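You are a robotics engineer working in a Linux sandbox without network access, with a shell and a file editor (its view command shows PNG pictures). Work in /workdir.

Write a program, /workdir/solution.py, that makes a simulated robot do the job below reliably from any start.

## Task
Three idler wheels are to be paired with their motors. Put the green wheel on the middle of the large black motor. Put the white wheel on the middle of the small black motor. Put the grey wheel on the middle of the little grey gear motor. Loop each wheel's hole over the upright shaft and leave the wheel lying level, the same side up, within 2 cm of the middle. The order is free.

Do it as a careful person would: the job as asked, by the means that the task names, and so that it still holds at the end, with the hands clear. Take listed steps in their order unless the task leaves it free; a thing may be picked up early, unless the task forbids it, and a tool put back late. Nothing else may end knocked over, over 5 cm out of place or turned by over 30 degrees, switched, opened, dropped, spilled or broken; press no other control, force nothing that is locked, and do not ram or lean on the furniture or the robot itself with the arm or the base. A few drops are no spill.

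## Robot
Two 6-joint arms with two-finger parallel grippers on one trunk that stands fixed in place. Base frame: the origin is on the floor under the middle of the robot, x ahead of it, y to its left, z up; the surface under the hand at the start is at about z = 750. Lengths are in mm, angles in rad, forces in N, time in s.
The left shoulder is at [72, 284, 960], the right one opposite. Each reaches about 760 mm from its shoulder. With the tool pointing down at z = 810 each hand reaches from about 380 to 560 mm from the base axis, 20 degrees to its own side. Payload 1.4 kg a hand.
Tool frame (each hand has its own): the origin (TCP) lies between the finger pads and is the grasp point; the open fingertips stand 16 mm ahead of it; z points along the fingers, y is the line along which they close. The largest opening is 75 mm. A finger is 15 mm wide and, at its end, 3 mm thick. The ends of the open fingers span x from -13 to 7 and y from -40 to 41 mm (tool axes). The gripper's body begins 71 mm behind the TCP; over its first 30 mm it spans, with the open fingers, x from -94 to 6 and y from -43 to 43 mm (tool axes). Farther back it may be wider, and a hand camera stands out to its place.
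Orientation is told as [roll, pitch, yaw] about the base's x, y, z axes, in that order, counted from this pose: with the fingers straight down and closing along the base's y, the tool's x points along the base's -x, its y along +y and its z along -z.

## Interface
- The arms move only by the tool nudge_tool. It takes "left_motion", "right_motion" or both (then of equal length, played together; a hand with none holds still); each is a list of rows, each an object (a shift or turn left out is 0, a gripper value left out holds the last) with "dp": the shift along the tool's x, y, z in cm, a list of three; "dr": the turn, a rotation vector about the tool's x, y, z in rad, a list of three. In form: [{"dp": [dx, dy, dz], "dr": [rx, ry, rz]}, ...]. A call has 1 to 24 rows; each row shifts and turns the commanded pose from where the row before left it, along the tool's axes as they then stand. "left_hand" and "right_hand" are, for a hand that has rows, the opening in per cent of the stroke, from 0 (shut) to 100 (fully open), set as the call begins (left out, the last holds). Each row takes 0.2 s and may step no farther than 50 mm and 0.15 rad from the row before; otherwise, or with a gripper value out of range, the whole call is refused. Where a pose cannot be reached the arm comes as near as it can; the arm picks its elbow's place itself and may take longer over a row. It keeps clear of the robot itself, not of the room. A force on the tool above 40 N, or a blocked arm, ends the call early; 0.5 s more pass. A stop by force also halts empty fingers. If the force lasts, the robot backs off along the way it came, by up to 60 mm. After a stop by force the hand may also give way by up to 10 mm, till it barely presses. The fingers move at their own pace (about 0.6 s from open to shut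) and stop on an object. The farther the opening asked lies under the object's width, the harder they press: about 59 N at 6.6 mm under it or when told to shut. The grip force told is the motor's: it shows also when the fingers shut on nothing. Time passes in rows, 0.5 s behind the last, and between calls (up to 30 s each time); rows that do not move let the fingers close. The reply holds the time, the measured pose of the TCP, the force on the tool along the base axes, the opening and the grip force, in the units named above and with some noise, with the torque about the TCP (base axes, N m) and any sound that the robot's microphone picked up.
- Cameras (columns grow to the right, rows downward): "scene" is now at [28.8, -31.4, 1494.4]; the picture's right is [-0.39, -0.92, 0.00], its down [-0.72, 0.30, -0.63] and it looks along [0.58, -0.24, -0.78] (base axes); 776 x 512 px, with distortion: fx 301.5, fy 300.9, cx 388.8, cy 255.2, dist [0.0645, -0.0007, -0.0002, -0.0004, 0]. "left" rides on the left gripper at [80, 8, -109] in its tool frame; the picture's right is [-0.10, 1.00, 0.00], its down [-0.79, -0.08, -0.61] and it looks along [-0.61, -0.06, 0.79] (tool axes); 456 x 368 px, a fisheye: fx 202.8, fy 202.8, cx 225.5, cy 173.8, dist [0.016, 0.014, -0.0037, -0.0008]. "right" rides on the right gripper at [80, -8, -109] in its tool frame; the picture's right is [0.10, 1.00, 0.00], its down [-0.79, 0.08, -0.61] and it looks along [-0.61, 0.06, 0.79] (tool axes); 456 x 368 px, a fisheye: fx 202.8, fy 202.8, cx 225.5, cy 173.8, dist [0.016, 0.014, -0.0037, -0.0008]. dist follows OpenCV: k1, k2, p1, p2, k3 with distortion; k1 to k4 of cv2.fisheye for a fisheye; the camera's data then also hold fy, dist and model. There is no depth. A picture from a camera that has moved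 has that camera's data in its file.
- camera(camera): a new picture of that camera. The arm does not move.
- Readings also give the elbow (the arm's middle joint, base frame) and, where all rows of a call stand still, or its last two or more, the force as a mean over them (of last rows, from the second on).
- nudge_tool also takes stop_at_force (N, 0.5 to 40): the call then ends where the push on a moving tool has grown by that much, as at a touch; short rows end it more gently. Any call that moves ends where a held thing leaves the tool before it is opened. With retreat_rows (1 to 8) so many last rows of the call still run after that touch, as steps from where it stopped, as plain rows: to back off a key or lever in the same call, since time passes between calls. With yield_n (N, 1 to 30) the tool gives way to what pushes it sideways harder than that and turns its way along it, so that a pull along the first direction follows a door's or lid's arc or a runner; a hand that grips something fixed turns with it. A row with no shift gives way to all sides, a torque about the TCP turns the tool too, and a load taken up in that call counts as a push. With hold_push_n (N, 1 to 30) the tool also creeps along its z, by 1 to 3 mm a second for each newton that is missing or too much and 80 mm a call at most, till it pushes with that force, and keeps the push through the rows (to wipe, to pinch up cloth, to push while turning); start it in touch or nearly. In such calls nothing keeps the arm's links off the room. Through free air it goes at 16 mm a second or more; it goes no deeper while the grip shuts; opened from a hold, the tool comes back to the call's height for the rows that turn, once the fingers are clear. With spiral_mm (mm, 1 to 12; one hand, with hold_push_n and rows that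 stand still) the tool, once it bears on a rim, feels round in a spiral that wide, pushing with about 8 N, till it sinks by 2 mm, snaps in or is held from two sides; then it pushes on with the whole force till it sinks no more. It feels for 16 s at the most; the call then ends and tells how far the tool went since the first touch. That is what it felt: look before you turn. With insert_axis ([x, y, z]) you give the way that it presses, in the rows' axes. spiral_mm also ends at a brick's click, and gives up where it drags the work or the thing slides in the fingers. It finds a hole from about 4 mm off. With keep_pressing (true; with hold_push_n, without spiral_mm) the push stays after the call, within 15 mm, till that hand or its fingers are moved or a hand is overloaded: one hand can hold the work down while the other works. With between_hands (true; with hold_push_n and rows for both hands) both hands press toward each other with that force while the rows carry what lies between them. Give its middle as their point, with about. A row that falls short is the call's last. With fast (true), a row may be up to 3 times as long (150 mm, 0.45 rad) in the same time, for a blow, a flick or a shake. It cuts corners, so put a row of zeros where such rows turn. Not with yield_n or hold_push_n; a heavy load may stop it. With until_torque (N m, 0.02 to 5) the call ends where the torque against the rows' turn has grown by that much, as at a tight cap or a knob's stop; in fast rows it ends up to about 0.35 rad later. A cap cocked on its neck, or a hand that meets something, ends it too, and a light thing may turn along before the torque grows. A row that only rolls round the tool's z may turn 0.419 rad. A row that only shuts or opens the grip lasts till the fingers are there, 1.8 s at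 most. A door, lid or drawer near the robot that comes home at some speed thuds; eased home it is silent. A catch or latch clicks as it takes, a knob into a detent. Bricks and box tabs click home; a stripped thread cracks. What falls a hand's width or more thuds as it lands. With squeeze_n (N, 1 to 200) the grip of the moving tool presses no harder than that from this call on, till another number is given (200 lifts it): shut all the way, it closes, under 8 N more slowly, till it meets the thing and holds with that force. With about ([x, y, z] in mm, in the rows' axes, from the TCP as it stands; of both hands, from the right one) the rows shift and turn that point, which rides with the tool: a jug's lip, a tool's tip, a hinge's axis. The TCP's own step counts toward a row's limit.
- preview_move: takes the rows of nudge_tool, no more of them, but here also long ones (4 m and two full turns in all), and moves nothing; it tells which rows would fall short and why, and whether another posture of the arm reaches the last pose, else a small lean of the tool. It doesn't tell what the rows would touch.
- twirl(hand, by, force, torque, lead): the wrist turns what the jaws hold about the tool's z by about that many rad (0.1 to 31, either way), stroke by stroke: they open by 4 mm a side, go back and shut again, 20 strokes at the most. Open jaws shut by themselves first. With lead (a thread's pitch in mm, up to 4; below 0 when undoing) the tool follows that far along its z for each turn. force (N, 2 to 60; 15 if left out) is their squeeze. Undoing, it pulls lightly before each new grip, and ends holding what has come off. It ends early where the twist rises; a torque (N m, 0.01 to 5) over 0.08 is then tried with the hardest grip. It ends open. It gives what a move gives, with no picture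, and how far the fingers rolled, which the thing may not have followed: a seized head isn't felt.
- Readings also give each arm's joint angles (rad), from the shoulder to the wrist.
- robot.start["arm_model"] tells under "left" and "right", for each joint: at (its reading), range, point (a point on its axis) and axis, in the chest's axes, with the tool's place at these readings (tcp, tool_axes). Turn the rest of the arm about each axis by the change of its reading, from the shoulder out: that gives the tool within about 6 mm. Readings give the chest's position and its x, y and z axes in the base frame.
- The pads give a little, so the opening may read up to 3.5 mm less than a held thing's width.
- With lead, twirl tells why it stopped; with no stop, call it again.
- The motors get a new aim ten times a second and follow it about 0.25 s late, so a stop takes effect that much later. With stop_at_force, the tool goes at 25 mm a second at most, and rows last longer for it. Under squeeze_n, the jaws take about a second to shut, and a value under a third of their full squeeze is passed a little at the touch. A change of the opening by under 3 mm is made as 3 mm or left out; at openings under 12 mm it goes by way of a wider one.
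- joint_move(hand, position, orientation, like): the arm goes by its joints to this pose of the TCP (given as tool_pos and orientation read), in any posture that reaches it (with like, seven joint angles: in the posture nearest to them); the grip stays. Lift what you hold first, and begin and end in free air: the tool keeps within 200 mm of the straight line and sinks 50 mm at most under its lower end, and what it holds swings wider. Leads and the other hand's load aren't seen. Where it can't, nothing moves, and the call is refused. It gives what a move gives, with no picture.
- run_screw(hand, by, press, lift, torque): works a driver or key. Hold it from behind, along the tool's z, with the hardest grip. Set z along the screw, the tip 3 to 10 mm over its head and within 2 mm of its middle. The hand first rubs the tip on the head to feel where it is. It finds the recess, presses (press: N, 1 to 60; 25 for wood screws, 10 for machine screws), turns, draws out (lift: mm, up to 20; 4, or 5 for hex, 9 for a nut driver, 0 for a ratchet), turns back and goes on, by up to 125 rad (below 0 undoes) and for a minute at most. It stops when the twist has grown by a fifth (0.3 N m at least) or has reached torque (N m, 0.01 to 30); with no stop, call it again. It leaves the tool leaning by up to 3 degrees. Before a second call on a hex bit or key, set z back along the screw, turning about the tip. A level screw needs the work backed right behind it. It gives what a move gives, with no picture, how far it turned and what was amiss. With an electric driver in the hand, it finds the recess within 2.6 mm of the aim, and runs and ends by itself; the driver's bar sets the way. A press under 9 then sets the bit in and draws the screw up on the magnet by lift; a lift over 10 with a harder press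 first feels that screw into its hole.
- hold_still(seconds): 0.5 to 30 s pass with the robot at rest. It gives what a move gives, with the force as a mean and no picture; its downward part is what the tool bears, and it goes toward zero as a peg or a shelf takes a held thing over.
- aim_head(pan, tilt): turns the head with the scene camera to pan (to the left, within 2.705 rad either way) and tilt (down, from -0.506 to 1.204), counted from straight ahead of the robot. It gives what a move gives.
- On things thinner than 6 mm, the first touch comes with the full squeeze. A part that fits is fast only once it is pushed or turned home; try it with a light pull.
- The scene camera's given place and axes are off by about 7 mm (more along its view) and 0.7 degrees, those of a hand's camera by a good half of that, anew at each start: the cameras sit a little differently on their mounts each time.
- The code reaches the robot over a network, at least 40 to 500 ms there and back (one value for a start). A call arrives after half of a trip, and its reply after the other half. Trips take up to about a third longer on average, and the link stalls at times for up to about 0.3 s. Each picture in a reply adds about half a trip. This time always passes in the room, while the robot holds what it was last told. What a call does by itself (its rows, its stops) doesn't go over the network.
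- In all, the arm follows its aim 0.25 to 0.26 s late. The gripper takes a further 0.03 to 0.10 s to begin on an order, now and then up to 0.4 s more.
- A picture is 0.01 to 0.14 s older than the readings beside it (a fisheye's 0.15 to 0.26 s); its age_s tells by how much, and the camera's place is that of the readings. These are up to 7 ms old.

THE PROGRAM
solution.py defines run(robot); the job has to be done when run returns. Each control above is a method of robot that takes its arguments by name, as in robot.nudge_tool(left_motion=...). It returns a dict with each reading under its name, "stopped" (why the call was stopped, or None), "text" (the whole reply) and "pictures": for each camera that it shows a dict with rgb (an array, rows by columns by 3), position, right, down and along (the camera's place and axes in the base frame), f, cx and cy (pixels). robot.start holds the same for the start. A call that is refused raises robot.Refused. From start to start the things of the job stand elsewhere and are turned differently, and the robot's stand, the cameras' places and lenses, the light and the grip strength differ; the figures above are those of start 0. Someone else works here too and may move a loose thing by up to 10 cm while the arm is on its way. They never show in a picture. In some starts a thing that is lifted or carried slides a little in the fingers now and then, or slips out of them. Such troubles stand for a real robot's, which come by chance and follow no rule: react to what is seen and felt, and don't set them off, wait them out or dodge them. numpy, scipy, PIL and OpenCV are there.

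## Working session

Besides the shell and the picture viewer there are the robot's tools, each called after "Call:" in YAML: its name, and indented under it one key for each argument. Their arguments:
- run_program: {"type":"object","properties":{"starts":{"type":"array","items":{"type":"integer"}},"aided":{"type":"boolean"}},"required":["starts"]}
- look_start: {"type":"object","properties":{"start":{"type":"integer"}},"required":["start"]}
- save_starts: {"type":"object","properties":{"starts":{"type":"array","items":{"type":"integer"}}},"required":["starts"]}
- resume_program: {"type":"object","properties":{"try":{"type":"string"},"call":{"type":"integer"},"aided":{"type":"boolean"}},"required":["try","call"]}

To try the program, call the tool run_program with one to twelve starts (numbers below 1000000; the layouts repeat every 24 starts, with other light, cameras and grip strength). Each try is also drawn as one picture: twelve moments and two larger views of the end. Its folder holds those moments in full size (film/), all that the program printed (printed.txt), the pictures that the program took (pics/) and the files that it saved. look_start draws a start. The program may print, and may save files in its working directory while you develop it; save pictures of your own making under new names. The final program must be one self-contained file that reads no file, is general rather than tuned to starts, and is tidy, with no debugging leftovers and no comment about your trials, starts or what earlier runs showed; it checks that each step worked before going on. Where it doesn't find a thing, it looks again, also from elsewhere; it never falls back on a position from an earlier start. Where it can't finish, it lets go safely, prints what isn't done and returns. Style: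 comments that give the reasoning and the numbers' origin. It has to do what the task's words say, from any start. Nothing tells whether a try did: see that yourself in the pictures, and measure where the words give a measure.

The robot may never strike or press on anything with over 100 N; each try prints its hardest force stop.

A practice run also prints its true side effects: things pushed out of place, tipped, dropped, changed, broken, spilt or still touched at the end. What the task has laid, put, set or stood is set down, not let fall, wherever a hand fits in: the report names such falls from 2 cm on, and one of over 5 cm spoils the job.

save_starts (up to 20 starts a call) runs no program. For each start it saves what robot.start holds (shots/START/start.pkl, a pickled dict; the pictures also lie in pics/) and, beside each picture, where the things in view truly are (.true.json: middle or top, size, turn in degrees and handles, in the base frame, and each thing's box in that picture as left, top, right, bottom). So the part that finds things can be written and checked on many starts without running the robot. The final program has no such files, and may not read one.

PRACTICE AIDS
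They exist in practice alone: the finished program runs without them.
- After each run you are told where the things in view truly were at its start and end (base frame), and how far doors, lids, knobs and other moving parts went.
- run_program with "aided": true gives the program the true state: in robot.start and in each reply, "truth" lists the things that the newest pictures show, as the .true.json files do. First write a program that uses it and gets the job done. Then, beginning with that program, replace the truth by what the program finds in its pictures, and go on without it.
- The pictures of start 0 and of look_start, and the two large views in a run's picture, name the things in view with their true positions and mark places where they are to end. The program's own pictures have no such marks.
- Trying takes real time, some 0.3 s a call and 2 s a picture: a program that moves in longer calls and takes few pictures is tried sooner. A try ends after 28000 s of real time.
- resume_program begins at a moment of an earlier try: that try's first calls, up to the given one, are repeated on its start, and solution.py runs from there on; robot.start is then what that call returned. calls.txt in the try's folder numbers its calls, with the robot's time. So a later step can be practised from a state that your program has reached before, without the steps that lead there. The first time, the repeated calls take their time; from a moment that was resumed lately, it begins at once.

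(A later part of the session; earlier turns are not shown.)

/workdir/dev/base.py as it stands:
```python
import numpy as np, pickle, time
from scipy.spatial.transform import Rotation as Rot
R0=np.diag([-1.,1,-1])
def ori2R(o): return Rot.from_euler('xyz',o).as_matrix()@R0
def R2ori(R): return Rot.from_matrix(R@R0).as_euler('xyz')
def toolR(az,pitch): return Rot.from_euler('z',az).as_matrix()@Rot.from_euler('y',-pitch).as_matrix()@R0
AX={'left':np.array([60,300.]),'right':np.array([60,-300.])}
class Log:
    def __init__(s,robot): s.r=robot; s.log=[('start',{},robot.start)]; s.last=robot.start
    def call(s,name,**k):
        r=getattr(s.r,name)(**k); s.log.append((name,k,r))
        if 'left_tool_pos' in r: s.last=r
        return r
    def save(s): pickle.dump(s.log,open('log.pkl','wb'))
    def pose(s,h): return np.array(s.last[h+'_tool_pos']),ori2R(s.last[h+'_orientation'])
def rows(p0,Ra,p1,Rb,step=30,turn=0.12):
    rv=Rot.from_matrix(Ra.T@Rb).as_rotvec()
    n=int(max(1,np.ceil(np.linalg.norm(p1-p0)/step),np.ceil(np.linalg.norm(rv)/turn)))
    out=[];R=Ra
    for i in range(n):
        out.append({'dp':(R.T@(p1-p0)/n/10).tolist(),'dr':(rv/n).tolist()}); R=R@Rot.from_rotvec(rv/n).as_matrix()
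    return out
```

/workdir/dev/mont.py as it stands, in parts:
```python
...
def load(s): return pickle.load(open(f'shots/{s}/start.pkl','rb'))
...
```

View /workdir/runs/003_start2/film.png

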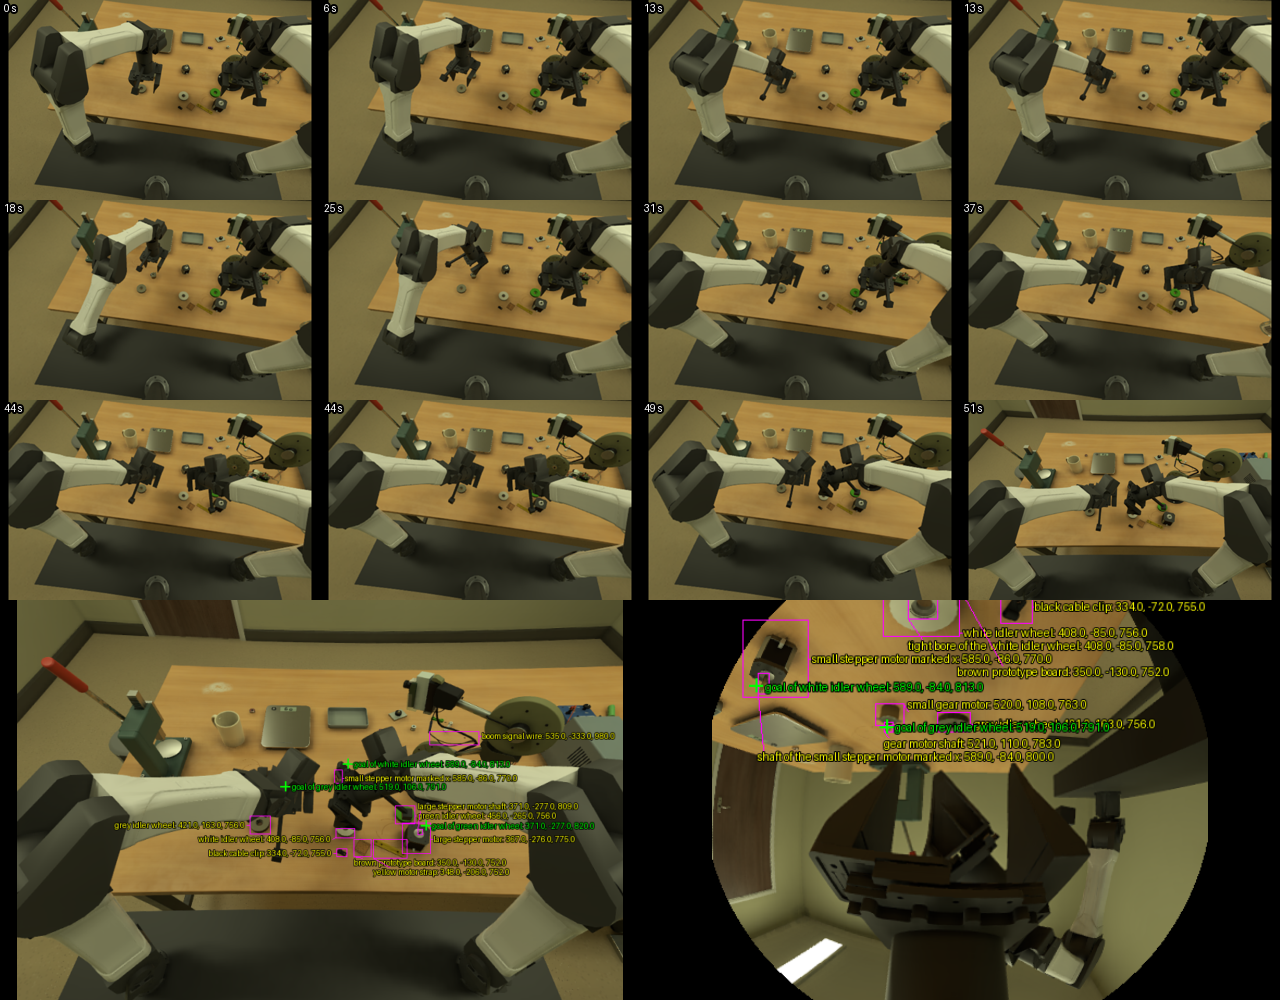

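```bash
cd /workdir; cat dev/base.py > solution.py; cat >> solution.py <<'E'
def run(robot):
    L=Log(robot)
    cmd={h:L.pose(h) for h in ('left','right')}
    def go(h,p,R,pic=True,**k):
        p=np.array(p,float)
        r=L.call('nudge_tool',**{h+'_motion':rows(*cmd[h],p,R)+[{}]*3},**k); cmd[h]=(p,R)
        q,Q=L.pose(h)
        print(h,'cmd',p.round(1),'err',(q-p).round(1),np.degrees(Rot.from_matrix(Q@R.T).as_rotvec()).round(1),r['stopped'],r['clock'],list(r['pictures']),r[h+'_ft_force'])
        if pic: r=L.call('camera',camera=h)
        return r
    try:
        r=go('left',[380,140,900],toolR(-0.3,0)); print(r['text'],list(r))
        go('left',[440,160,840],toolR(-0.3,0))
        go('left',[480,145,800],toolR(-0.3,0))
        go('left',[421,163,800],toolR(-0.3,0))
        go('left',[421,163,800],toolR(-0.3,0.5))
        go('left',[470,130,850],toolR(-0.3,0.5))
        go('left',[520,108,830],toolR(-0.3,0.5))
        go('left',[520,108,830],toolR(-0.3,0.2))
        go('left',[520,108,830],toolR(0.5,0.4))
        go('left',[520,108,830],toolR(-1.0,0.4))
        go('left',[520,108,820],toolR(-0.3,0.8))
        go('left',[560,95,830],toolR(-0.3,0.8))
        go('left',[590,85,820],toolR(-0.3,0.6))
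        go('left',[590,85,800],toolR(-0.3,0.6))
        go('left',[560,95,860],toolR(-0.3,0.6),pic=False)
        go('left',[400,100,900],toolR(-0.3,0.8))
        go('right',[370,-277,900],toolR(0,0.1))
        go('right',[370,-277,850],toolR(0,0.1))
        go('right',[370,-277,850],toolR(0,0.6))
        go('right',[430,-277,860],toolR(0,0.6))
        go('right',[400,-200,900],toolR(0.4,0.6))
        go('right',[585,-86,850],toolR(0.4,0.6))
        go('right',[585,-86,835],toolR(0.4,0.8))
        go('right',[650,-58,850],toolR(0.4,0.8))
        go('right',[400,-120,900],toolR(0.4,0.8))
        go('left',[400,40,900],toolR(-0.0,0.0))
        r=go('right',[380,-100,930],toolR(1.4,0.8))
        r=go('right',[380,-100,1000],toolR(1.4,0.8))
        r=L.call('camera',camera='scene')
    finally: L.save()
E
```

```text
(no output)
```

Call:
run_program:
  starts: [2]
  aided: true

```text
start 2: the program ran to its end; ended at 86 s after 56 calls; force stops 0; side effects: none; picture: runs/004_start2/film.png
truly, at the start (base frame, mm): green idler wheel middle [456.0, -265.0, 756.0], turned -8.0 degrees; large stepper motor middle [367.0, -276.0, 775.0], turned 164.0 degrees; white idler wheel middle [408.0, -85.0, 756.0], turned -11.0 degrees; small stepper motor marked x middle [585.0, -86.0, 770.0], turned -155.0 degrees; grey idler wheel middle [421.0, 163.0, 756.0], turned 171.0 degrees; small gear motor middle [520.0, 108.0, 763.0], turned -27.0 degrees; large stepper motor shaft middle [371.0, -277.0, 809.0], turned to 0.0 degrees (shut 0.0, open 360.0); tight bore of the grey idler wheel middle [421.0, 163.0, 758.0], slid to 0.0 (shut 0.0, open 5.0); boom signal wire middle [535.0, -333.0, 980.0]; yellow motor strap middle [348.0, -206.0, 752.0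], turned 63.0 degrees; black cable clip middle [334.0, -72.0, 755.0], turned 63.0 degrees; boom servo wire middle [547.0, -338.0, 966.0]; brown prototype board middle [350.0, -130.0, 752.0], turned 59.0 degrees; boom forearm middle [517.0, -408.0, 1056.0], turned to 0.0 degrees (shut 0.0, open 25.0); tight bore of the white idler wheel middle [408.0, -85.0, 758.0], slid to 0.0 (shut 0.0, open 5.0); tight bore of the green idler wheel middle [456.0, -265.0, 758.0], slid to 0.0 (shut 0.0, open 5.0)
truly, at the end (base frame, mm): green idler wheel middle [456.0, -265.0, 756.0], turned -8.0 degrees; large stepper motor middle [367.0, -276.0, 775.0], turned 164.0 degrees; white idler wheel middle [408.0, -85.0, 756.0], turned -11.0 degrees; small stepper motor marked x middle [585.0, -86.0, 770.0], turned -155.0 degrees; grey idler wheel middle [421.0, 163.0, 756.0], turned 171.0 degrees; small gear motor middle [520.0, 108.0, 763.0], turned -27.0 degrees; gear motor shaft middle [521.0, 110.0, 783.0], turned to 0.0 degrees (shut 0.0, open 360.0); tight bore of the grey idler wheel middle [421.0, 163.0, 758.0], slid to 0.0 (shut 0.0, open 5.0); tight bore of the white idler wheel middle [408.0, -85.0, 758.0], slid to 0.0 (shut 0.0, open 5.0); black cable clip middle [334.0, -72.0, 755.0], turned 63.0 degrees; brown prototype board middle [350.0, -130.0, 752.0], turned 59.0 degrees; shaft of the small stepper motor marked x middle [589.0, -84.0, 800.0], turned to -0.0 degrees (shut 0.0, open 360.0); large stepper motor shaft middle [371.0, -277.0, 809.0], turned to 0.0 degrees (shut 0.0, open 360.0); yellow motor strap middle [348.0, -206.0, 752.0], turned 63.0 degrees; tight bore of the green idler wheel middle [456.0, -265.0, 758.0], slid to 0.0 (shut 0.0, open 5.0); camera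 head middle [643.0, -264.0, 1034.0], turned to 0.0 degrees (shut 0.0, open 40.0)
truly, parts that move: large stepper motor shaft turns from 0 (shut) to 360 (open) degrees: 0 at the start, 0 to 0 on the way, 0 at the end; tight bore of the grey idler wheel slides from 0 (shut) to 5 (open) mm: 0 at the start, 0 to 0 on the way, 0 at the end; boom forearm turns from 0 (shut) to 25 (open) degrees: 0 at the start, 0 to 0 on the way, 0 at the end; tight bore of the white idler wheel slides from 0 (shut) to 5 (open) mm: 0 at the start, 0 to 0 on the way, 0 at the end; tight bore of the green idler wheel slides from 0 (shut) to 5 (open) mm: 0 at the start, 0 to 0 on the way, 0 at the end; gear motor shaft turns from 0 (shut) to 360 (open) degrees: 0 at the start, 0 to 0 on the way, 0 at the end; shaft of the small stepper motor marked x turns from 0 (shut) to 360 (open) degrees: -0 at the start, -0 to -0 on the way, -0 at the end; boom turntable turns from 0 (shut) to 20 (open) degrees: -0 at the start, -0 to -0 on the way, -0 at the end
ne 4.8 [] [-5.8, 1.2, 0.3]
left cmd [480. 145. 800.] err [ 0.9 -3.2  2.8] [-0.3 -0.7  0.1] None 7.3 [] [-6.4, 2.6, 0.5]
left cmd [421. 163. 800.] err [-1.2  0.4 -2.8] [0.2 0.8 0.1] None 10.1 [] [5.6, -1.3, -0.7]
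left cmd [421. 163. 800.] err [-1.3  0.6 -1.9] [-0.1  0.7  0.1] None 13.4 [] [2.6, -1.1, -1.4]
left cmd [470. 130. 850.] err [-0.5  0.7  2. ] [-0.3 -0.3 -0.3] None 16.1 [] [-5.2, 2.5, 0.9]
left cmd [520. 108. 830.] err [0.4 0.8 4.2] [-0.6 -0.6 -0.2] None 18.8 [] [-4.7, 3.0, 0.8]
left cmd [520. 108. 830.] err [1.  0.1 3.5] [-0.  -0.9 -0.2] None 21.7 [] [-5.6, 2.3, -0.6]
left cmd [520. 108. 830.] err [-2.   1.4 -6.5] [ 0.3  0.8 -0.1] None 25.2 [] [1.7, -0.7, -0.5]
left cmd [520. 108. 830.] err [ 0.5 -1.3  5.3] [ 0.  -0.7  0.4] None 30.0 [] [-5.8, 0.4, 0.6]
left cmd [520. 108. 820.] err [ 0.   2.8 -7.2] [ 0.4  0.8 -0.2] None 33.6 [] [3.7, -1.8, -2.0]
left cmd [560.  95. 830.] err [-0.1  0.9  4.5] [-0.3 -0.8 -0.1] None 36.3 [] [-3.9, 2.7, 0.4]
left cmd [590.  85. 820.] err [ 0.2 -1.3  5.3] [ 0.  -0.8 -0.4] None 38.8 [] [-6.7, 1.9, 1.2]
left cmd [590.  85. 800.] err [ 2.6 -2.1  8.8] [ 0.  -0.8 -0.2] None 41.2 [] [-1.3, 0.3, 1.0]
left cmd [560.  95. 860.] err [ 2.4 -1.5 -2.1] [ 0.1 -0.3 -0.2] None 43.9 [] [6.4, -2.1, 0.2]
left cmd [400. 100. 900.] err [ 0.7 -0.8 -3.9] [ 0.4  0.7 -0.1] None 46.7 [] [3.2, -1.5, 0.2]
right cmd [ 370. -277.  900.] err [0.4 3.  5.3] [ 0.5 -0.5 -0.2] None 49.7 [] [-1.6, 1.0, 2.1]
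right cmd [ 370. -277.  850.] err [3.7 3.6 4.5] [ 0.5 -0.6 -0.2] None 52.2 [] [0.0, 0.9, 1.9]
right cmd [ 370. -277.  850.] err [-0.5 -0.2 -1. ] [ 0.   0.8 -0.1] None 55.4 [] [2.8, -0.8, -0.2]
right cmd [ 430. -277.  860.] err [-0.7  0.3  1.5] [-0.1 -0.3 -0.3] None 58.2 [] [-3.6, 0.7, -0.4]
right cmd [ 400. -200.  900.] err [-2.8 -3.  -4.9] [-0.2  0.7 -0.6] None 61.1 [] [1.2, 0.1, -1.7]
right cmd [585. -86. 850.] err [ 0.5 -0.2  5.6] [ 0.2 -0.6  0.3] None 64.9 [] [-6.0, -3.6, -0.2]
right cmd [585. -86. 835.] err [-1.5 -1.4 -9.9] [-0.6  1.1  0.3] None 67.5 [] [5.1, 2.3, -1.4]
right cmd [650. -58. 850.] err [ 0.9 -1.7  5.9] [-0.  -0.4  0.3] None 70.2 [] [-7.4, -2.7, 0.7]
right cmd [ 400. -120.  900.] err [ 2.5  3.9 -0.1] [-0.1 -0.1  0.4] None 74.2 [] [3.1, 0.7, 0.4]
left cmd [400.  40. 900.] err [-1.8 -0.6  2.5] [-0.  -0.7 -0.4] None 77.9 [] [-6.2, 2.8, -0.8]
right cmd [ 380. -100.  930.] err [-1.7 -0.3 -0.2] [-0.2 -0.3 -0.1] None 81.9 [] [-3.8, 0.2, -0.9]
right cmd [ 380. -100. 1000.] err [-0.3 -0.1 -7.2] [-0.5  0.7 -0.1] None 84.7 [] [0.6, 1.2, -1.9]
```

```bash
cd /workdir; head -30 runs/004_start2/printed.txt | cut -c1-600; cat > dev/logm.py <<'E'
import pickle,sys,numpy as np,cv2
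log=pickle.load(open(sys.argv[1]+'/log.pkl','rb'))
ims=[(i,c,p['rgb']) for i,(n,k,r) in enumerate(log) if n=='camera' for c,p in r['pictures'].items() if c!='scene']
a,b=int(sys.argv[3]),int(sys.argv[4])
ims=ims[a:b]; out=[]
for i,c,im in ims:
    im=cv2.resize(im,None,fx=1.1,fy=1.1,interpolation=cv2.INTER_CUBIC); cv2.putText(im,f'{i} {c}',(2,14),0,.5,(255,255,255),1); out.append(im)
while len(out)%4: out.append(out[0]*0)
cv2.imwrite(sys.argv[2],np.vstack([np.hstack(out[i:i+4]) for i in range(0,len(out),4)])[:,:,::-1])
E
python3 dev/logm.py runs/004_start2 dev/m0.png 0 15;python3 dev/logm.py runs/004_start2 dev/m1.png 15 30
```

```text
left cmd [380. 140. 900.] err [-3.  -1.8  2.5] [-0.1  0.   0.1] None 2.0 [] [-3.1, 0.5, 0.3]
taken ['stopped', 'text', 'taken', 'truth', 'pictures']
left cmd [440. 160. 840.] err [-1.8  0.2  4.8] [-0.1 -0.3  0.2] None 4.8 [] [-5.8, 1.2, 0.3]
left cmd [480. 145. 800.] err [ 0.9 -3.2  2.8] [-0.3 -0.7  0.1] None 7.3 [] [-6.4, 2.6, 0.5]
left cmd [421. 163. 800.] err [-1.2  0.4 -2.8] [0.2 0.8 0.1] None 10.1 [] [5.6, -1.3, -0.7]
left cmd [421. 163. 800.] err [-1.3  0.6 -1.9] [-0.1  0.7  0.1] None 13.4 [] [2.6, -1.1, -1.4]
left cmd [470. 130. 850.] err [-0.5  0.7  2. ] [-0.3 -0.3 -0.3] None 16.1 [] [-5.2, 2.5, 0.9]
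left cmd [520. 108. 830.] err [0.4 0.8 4.2] [-0.6 -0.6 -0.2] None 18.8 [] [-4.7, 3.0, 0.8]
left cmd [520. 108. 830.] err [1.  0.1 3.5] [-0.  -0.9 -0.2] None 21.7 [] [-5.6, 2.3, -0.6]
left cmd [520. 108. 830.] err [-2.   1.4 -6.5] [ 0.3  0.8 -0.1] None 25.2 [] [1.7, -0.7, -0.5]
left cmd [520. 108. 830.] err [ 0.5 -1.3  5.3] [ 0.  -0.7  0.4] None 30.0 [] [-5.8, 0.4, 0.6]
left cmd [520. 108. 820.] err [ 0.   2.8 -7.2] [ 0.4  0.8 -0.2] None 33.6 [] [3.7, -1.8, -2.0]
left cmd [560.  95. 830.] err [-0.1  0.9  4.5] [-0.3 -0.8 -0.1] None 36.3 [] [-3.9, 2.7, 0.4]
left cmd [590.  85. 820.] err [ 0.2 -1.3  5.3] [ 0.  -0.8 -0.4] None 38.8 [] [-6.7, 1.9, 1.2]
left cmd [590.  85. 800.] err [ 2.6 -2.1  8.8] [ 0.  -0.8 -0.2] None 41.2 [] [-1.3, 0.3, 1.0]
left cmd [560.  95. 860.] err [ 2.4 -1.5 -2.1] [ 0.1 -0.3 -0.2] None 43.9 [] [6.4, -2.1, 0.2]
left cmd [400. 100. 900.] err [ 0.7 -0.8 -3.9] [ 0.4  0.7 -0.1] None 46.7 [] [3.2, -1.5, 0.2]
right cmd [ 370. -277.  900.] err [0.4 3.  5.3] [ 0.5 -0.5 -0.2] None 49.7 [] [-1.6, 1.0, 2.1]
right cmd [ 370. -277.  850.] err [3.7 3.6 4.5] [ 0.5 -0.6 -0.2] None 52.2 [] [0.0, 0.9, 1.9]
right cmd [ 370. -277.  850.] err [-0.5 -0.2 -1. ] [ 0.   0.8 -0.1] None 55.4 [] [2.8, -0.8, -0.2]
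right cmd [ 430. -277.  860.] err [-0.7  0.3  1.5] [-0.1 -0.3 -0.3] None 58.2 [] [-3.6, 0.7, -0.4]
right cmd [ 400. -200.  900.] err [-2.8 -3.  -4.9] [-0.2  0.7 -0.6] None 61.1 [] [1.2, 0.1, -1.7]
right cmd [585. -86. 850.] err [ 0.5 -0.2  5.6] [ 0.2 -0.6  0.3] None 64.9 [] [-6.0, -3.6, -0.2]
right cmd [585. -86. 835.] err [-1.5 -1.4 -9.9] [-0.6  1.1  0.3] None 67.5 [] [5.1, 2.3, -1.4]
right cmd [650. -58. 850.] err [ 0.9 -1.7  5.9] [-0.  -0.4  0.3] None 70.2 [] [-7.4, -2.7, 0.7]
right cmd [ 400. -120.  900.] err [ 2.5  3.9 -0.1] [-0.1 -0.1  0.4] None 74.2 [] [3.1, 0.7, 0.4]
left cmd [400.  40. 900.] err [-1.8 -0.6  2.5] [-0.  -0.7 -0.4] None 77.9 [] [-6.2, 2.8, -0.8]
right cmd [ 380. -100.  930.] err [-1.7 -0.3 -0.2] [-0.2 -0.3 -0.1] None 81.9 [] [-3.8, 0.2, -0.9]
right cmd [ 380. -100. 1000.] err [-0.3 -0.1 -7.2] [-0.5  0.7 -0.1] None 84.7 [] [0.6, 1.2, -1.9]
```

View /workdir/dev/m0.png

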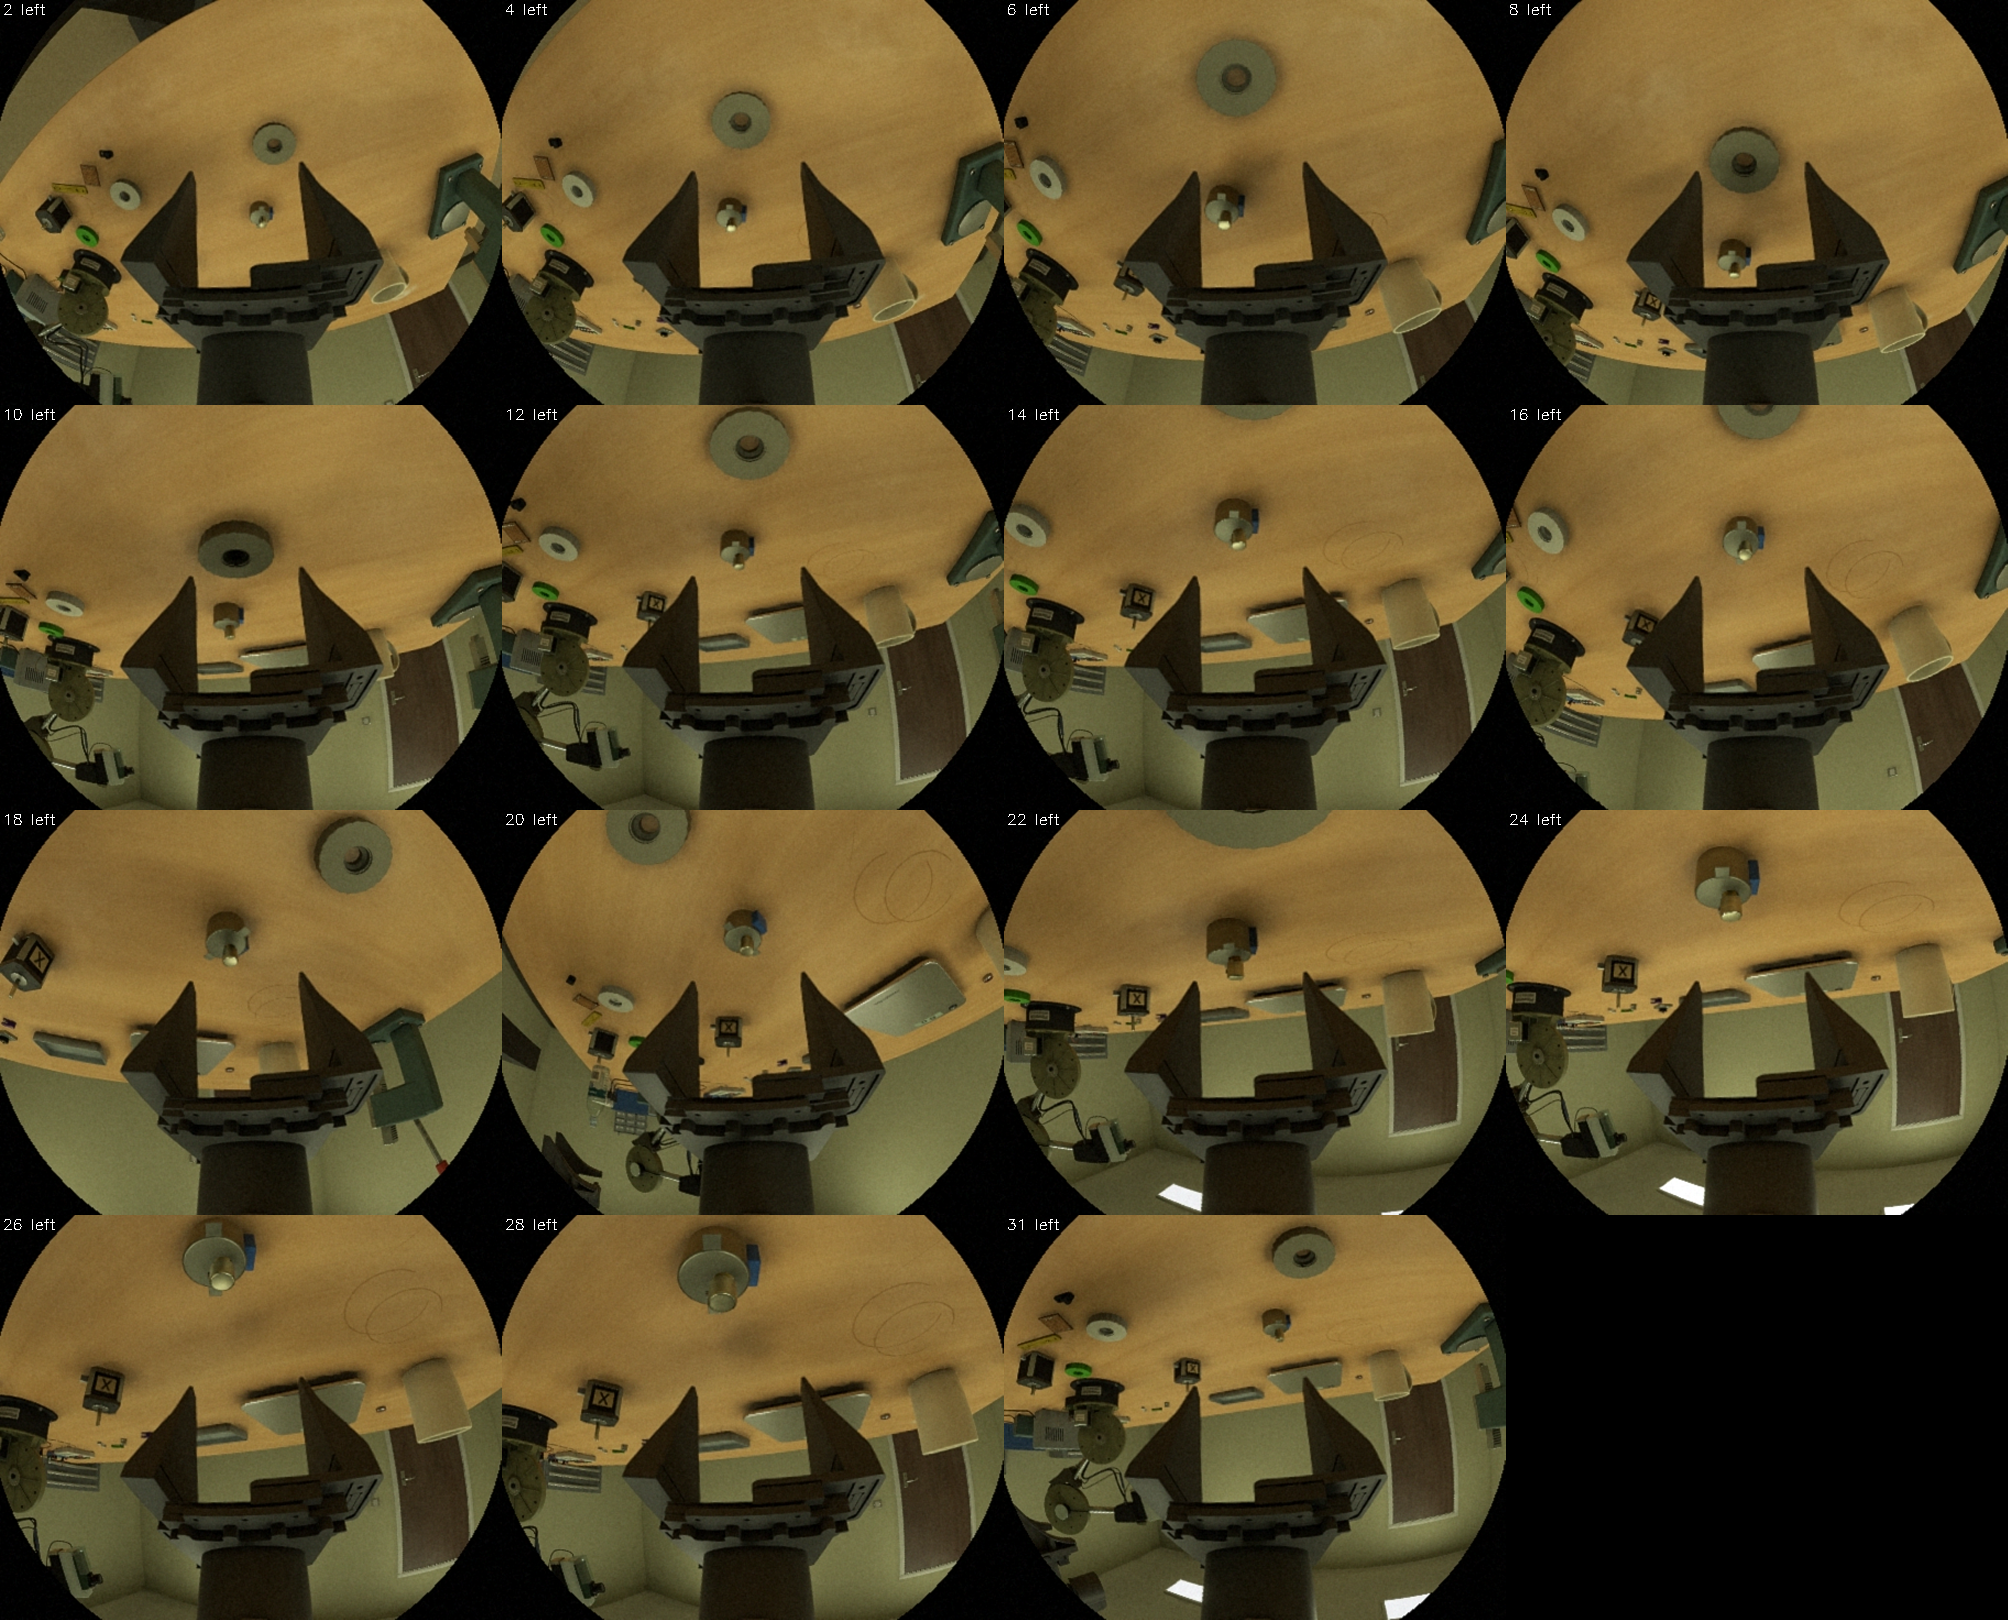

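View /workdir/dev/m1.png

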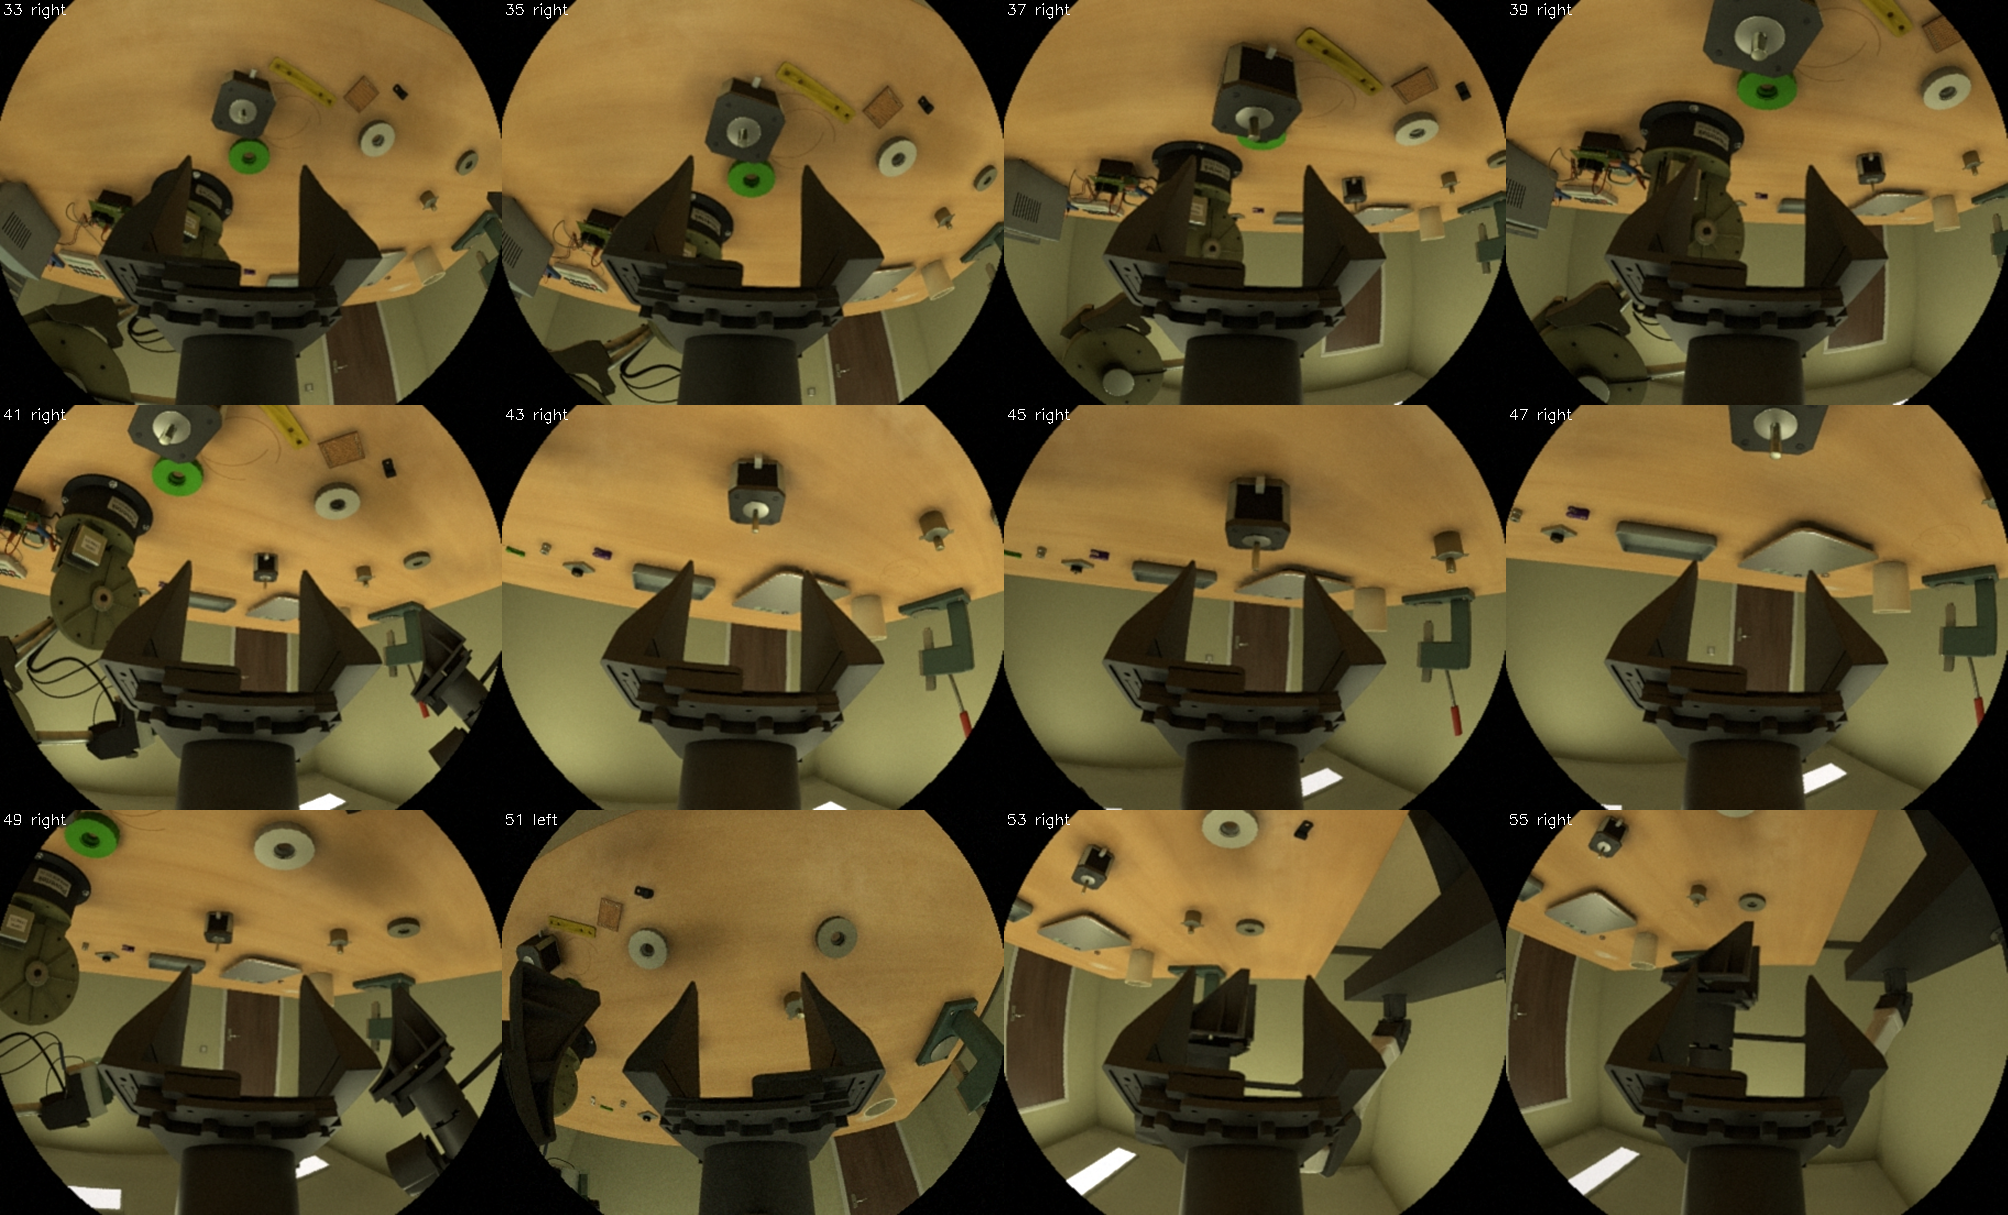

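```bash
cd /workdir; cat > dev/zoom.py <<'E'
import pickle,sys,numpy as np,cv2
log=pickle.load(open(sys.argv[1]+'/log.pkl','rb'))
out=[]
for a in sys.argv[3:]:
    i,x,y,h=[float(v) for v in a.split(',')]
    im=list(log[int(i)][2]['pictures'].values())[0]['rgb']; k=250/h
    z=cv2.warpAffine(im,np.array([[k,0,250-k*x],[0,k,250-k*y]]),(500,500),flags=cv2.INTER_CUBIC)
    z=np.clip(z*1.3,0,255).astype(np.uint8)
    cv2.putText(z,a,(2,14),0,.5,(255,255,255),1); out.append(z)
while len(out)%4: out.append(out[0]*0)
cv2.imwrite(sys.argv[2],np.vstack([np.hstack(out[i:i+4]) for i in range(0,len(out),4)])[:,:,::-1])
E
python3 dev/zoom.py runs/004_start2 dev/m0.png 6,212,68,45 12,224,35,45 10,214,130,45 28,198,48,50 26,198,40,50 24,200,68,45 22,207,125,40 18,207,118,35 35,220,110,50 37,230,85,55 39,232,35,60 43,232,82,45 45,230,108,50 47,245,20,50 55,215,160,100 53,215,190,90
```

```text
(no output)
```

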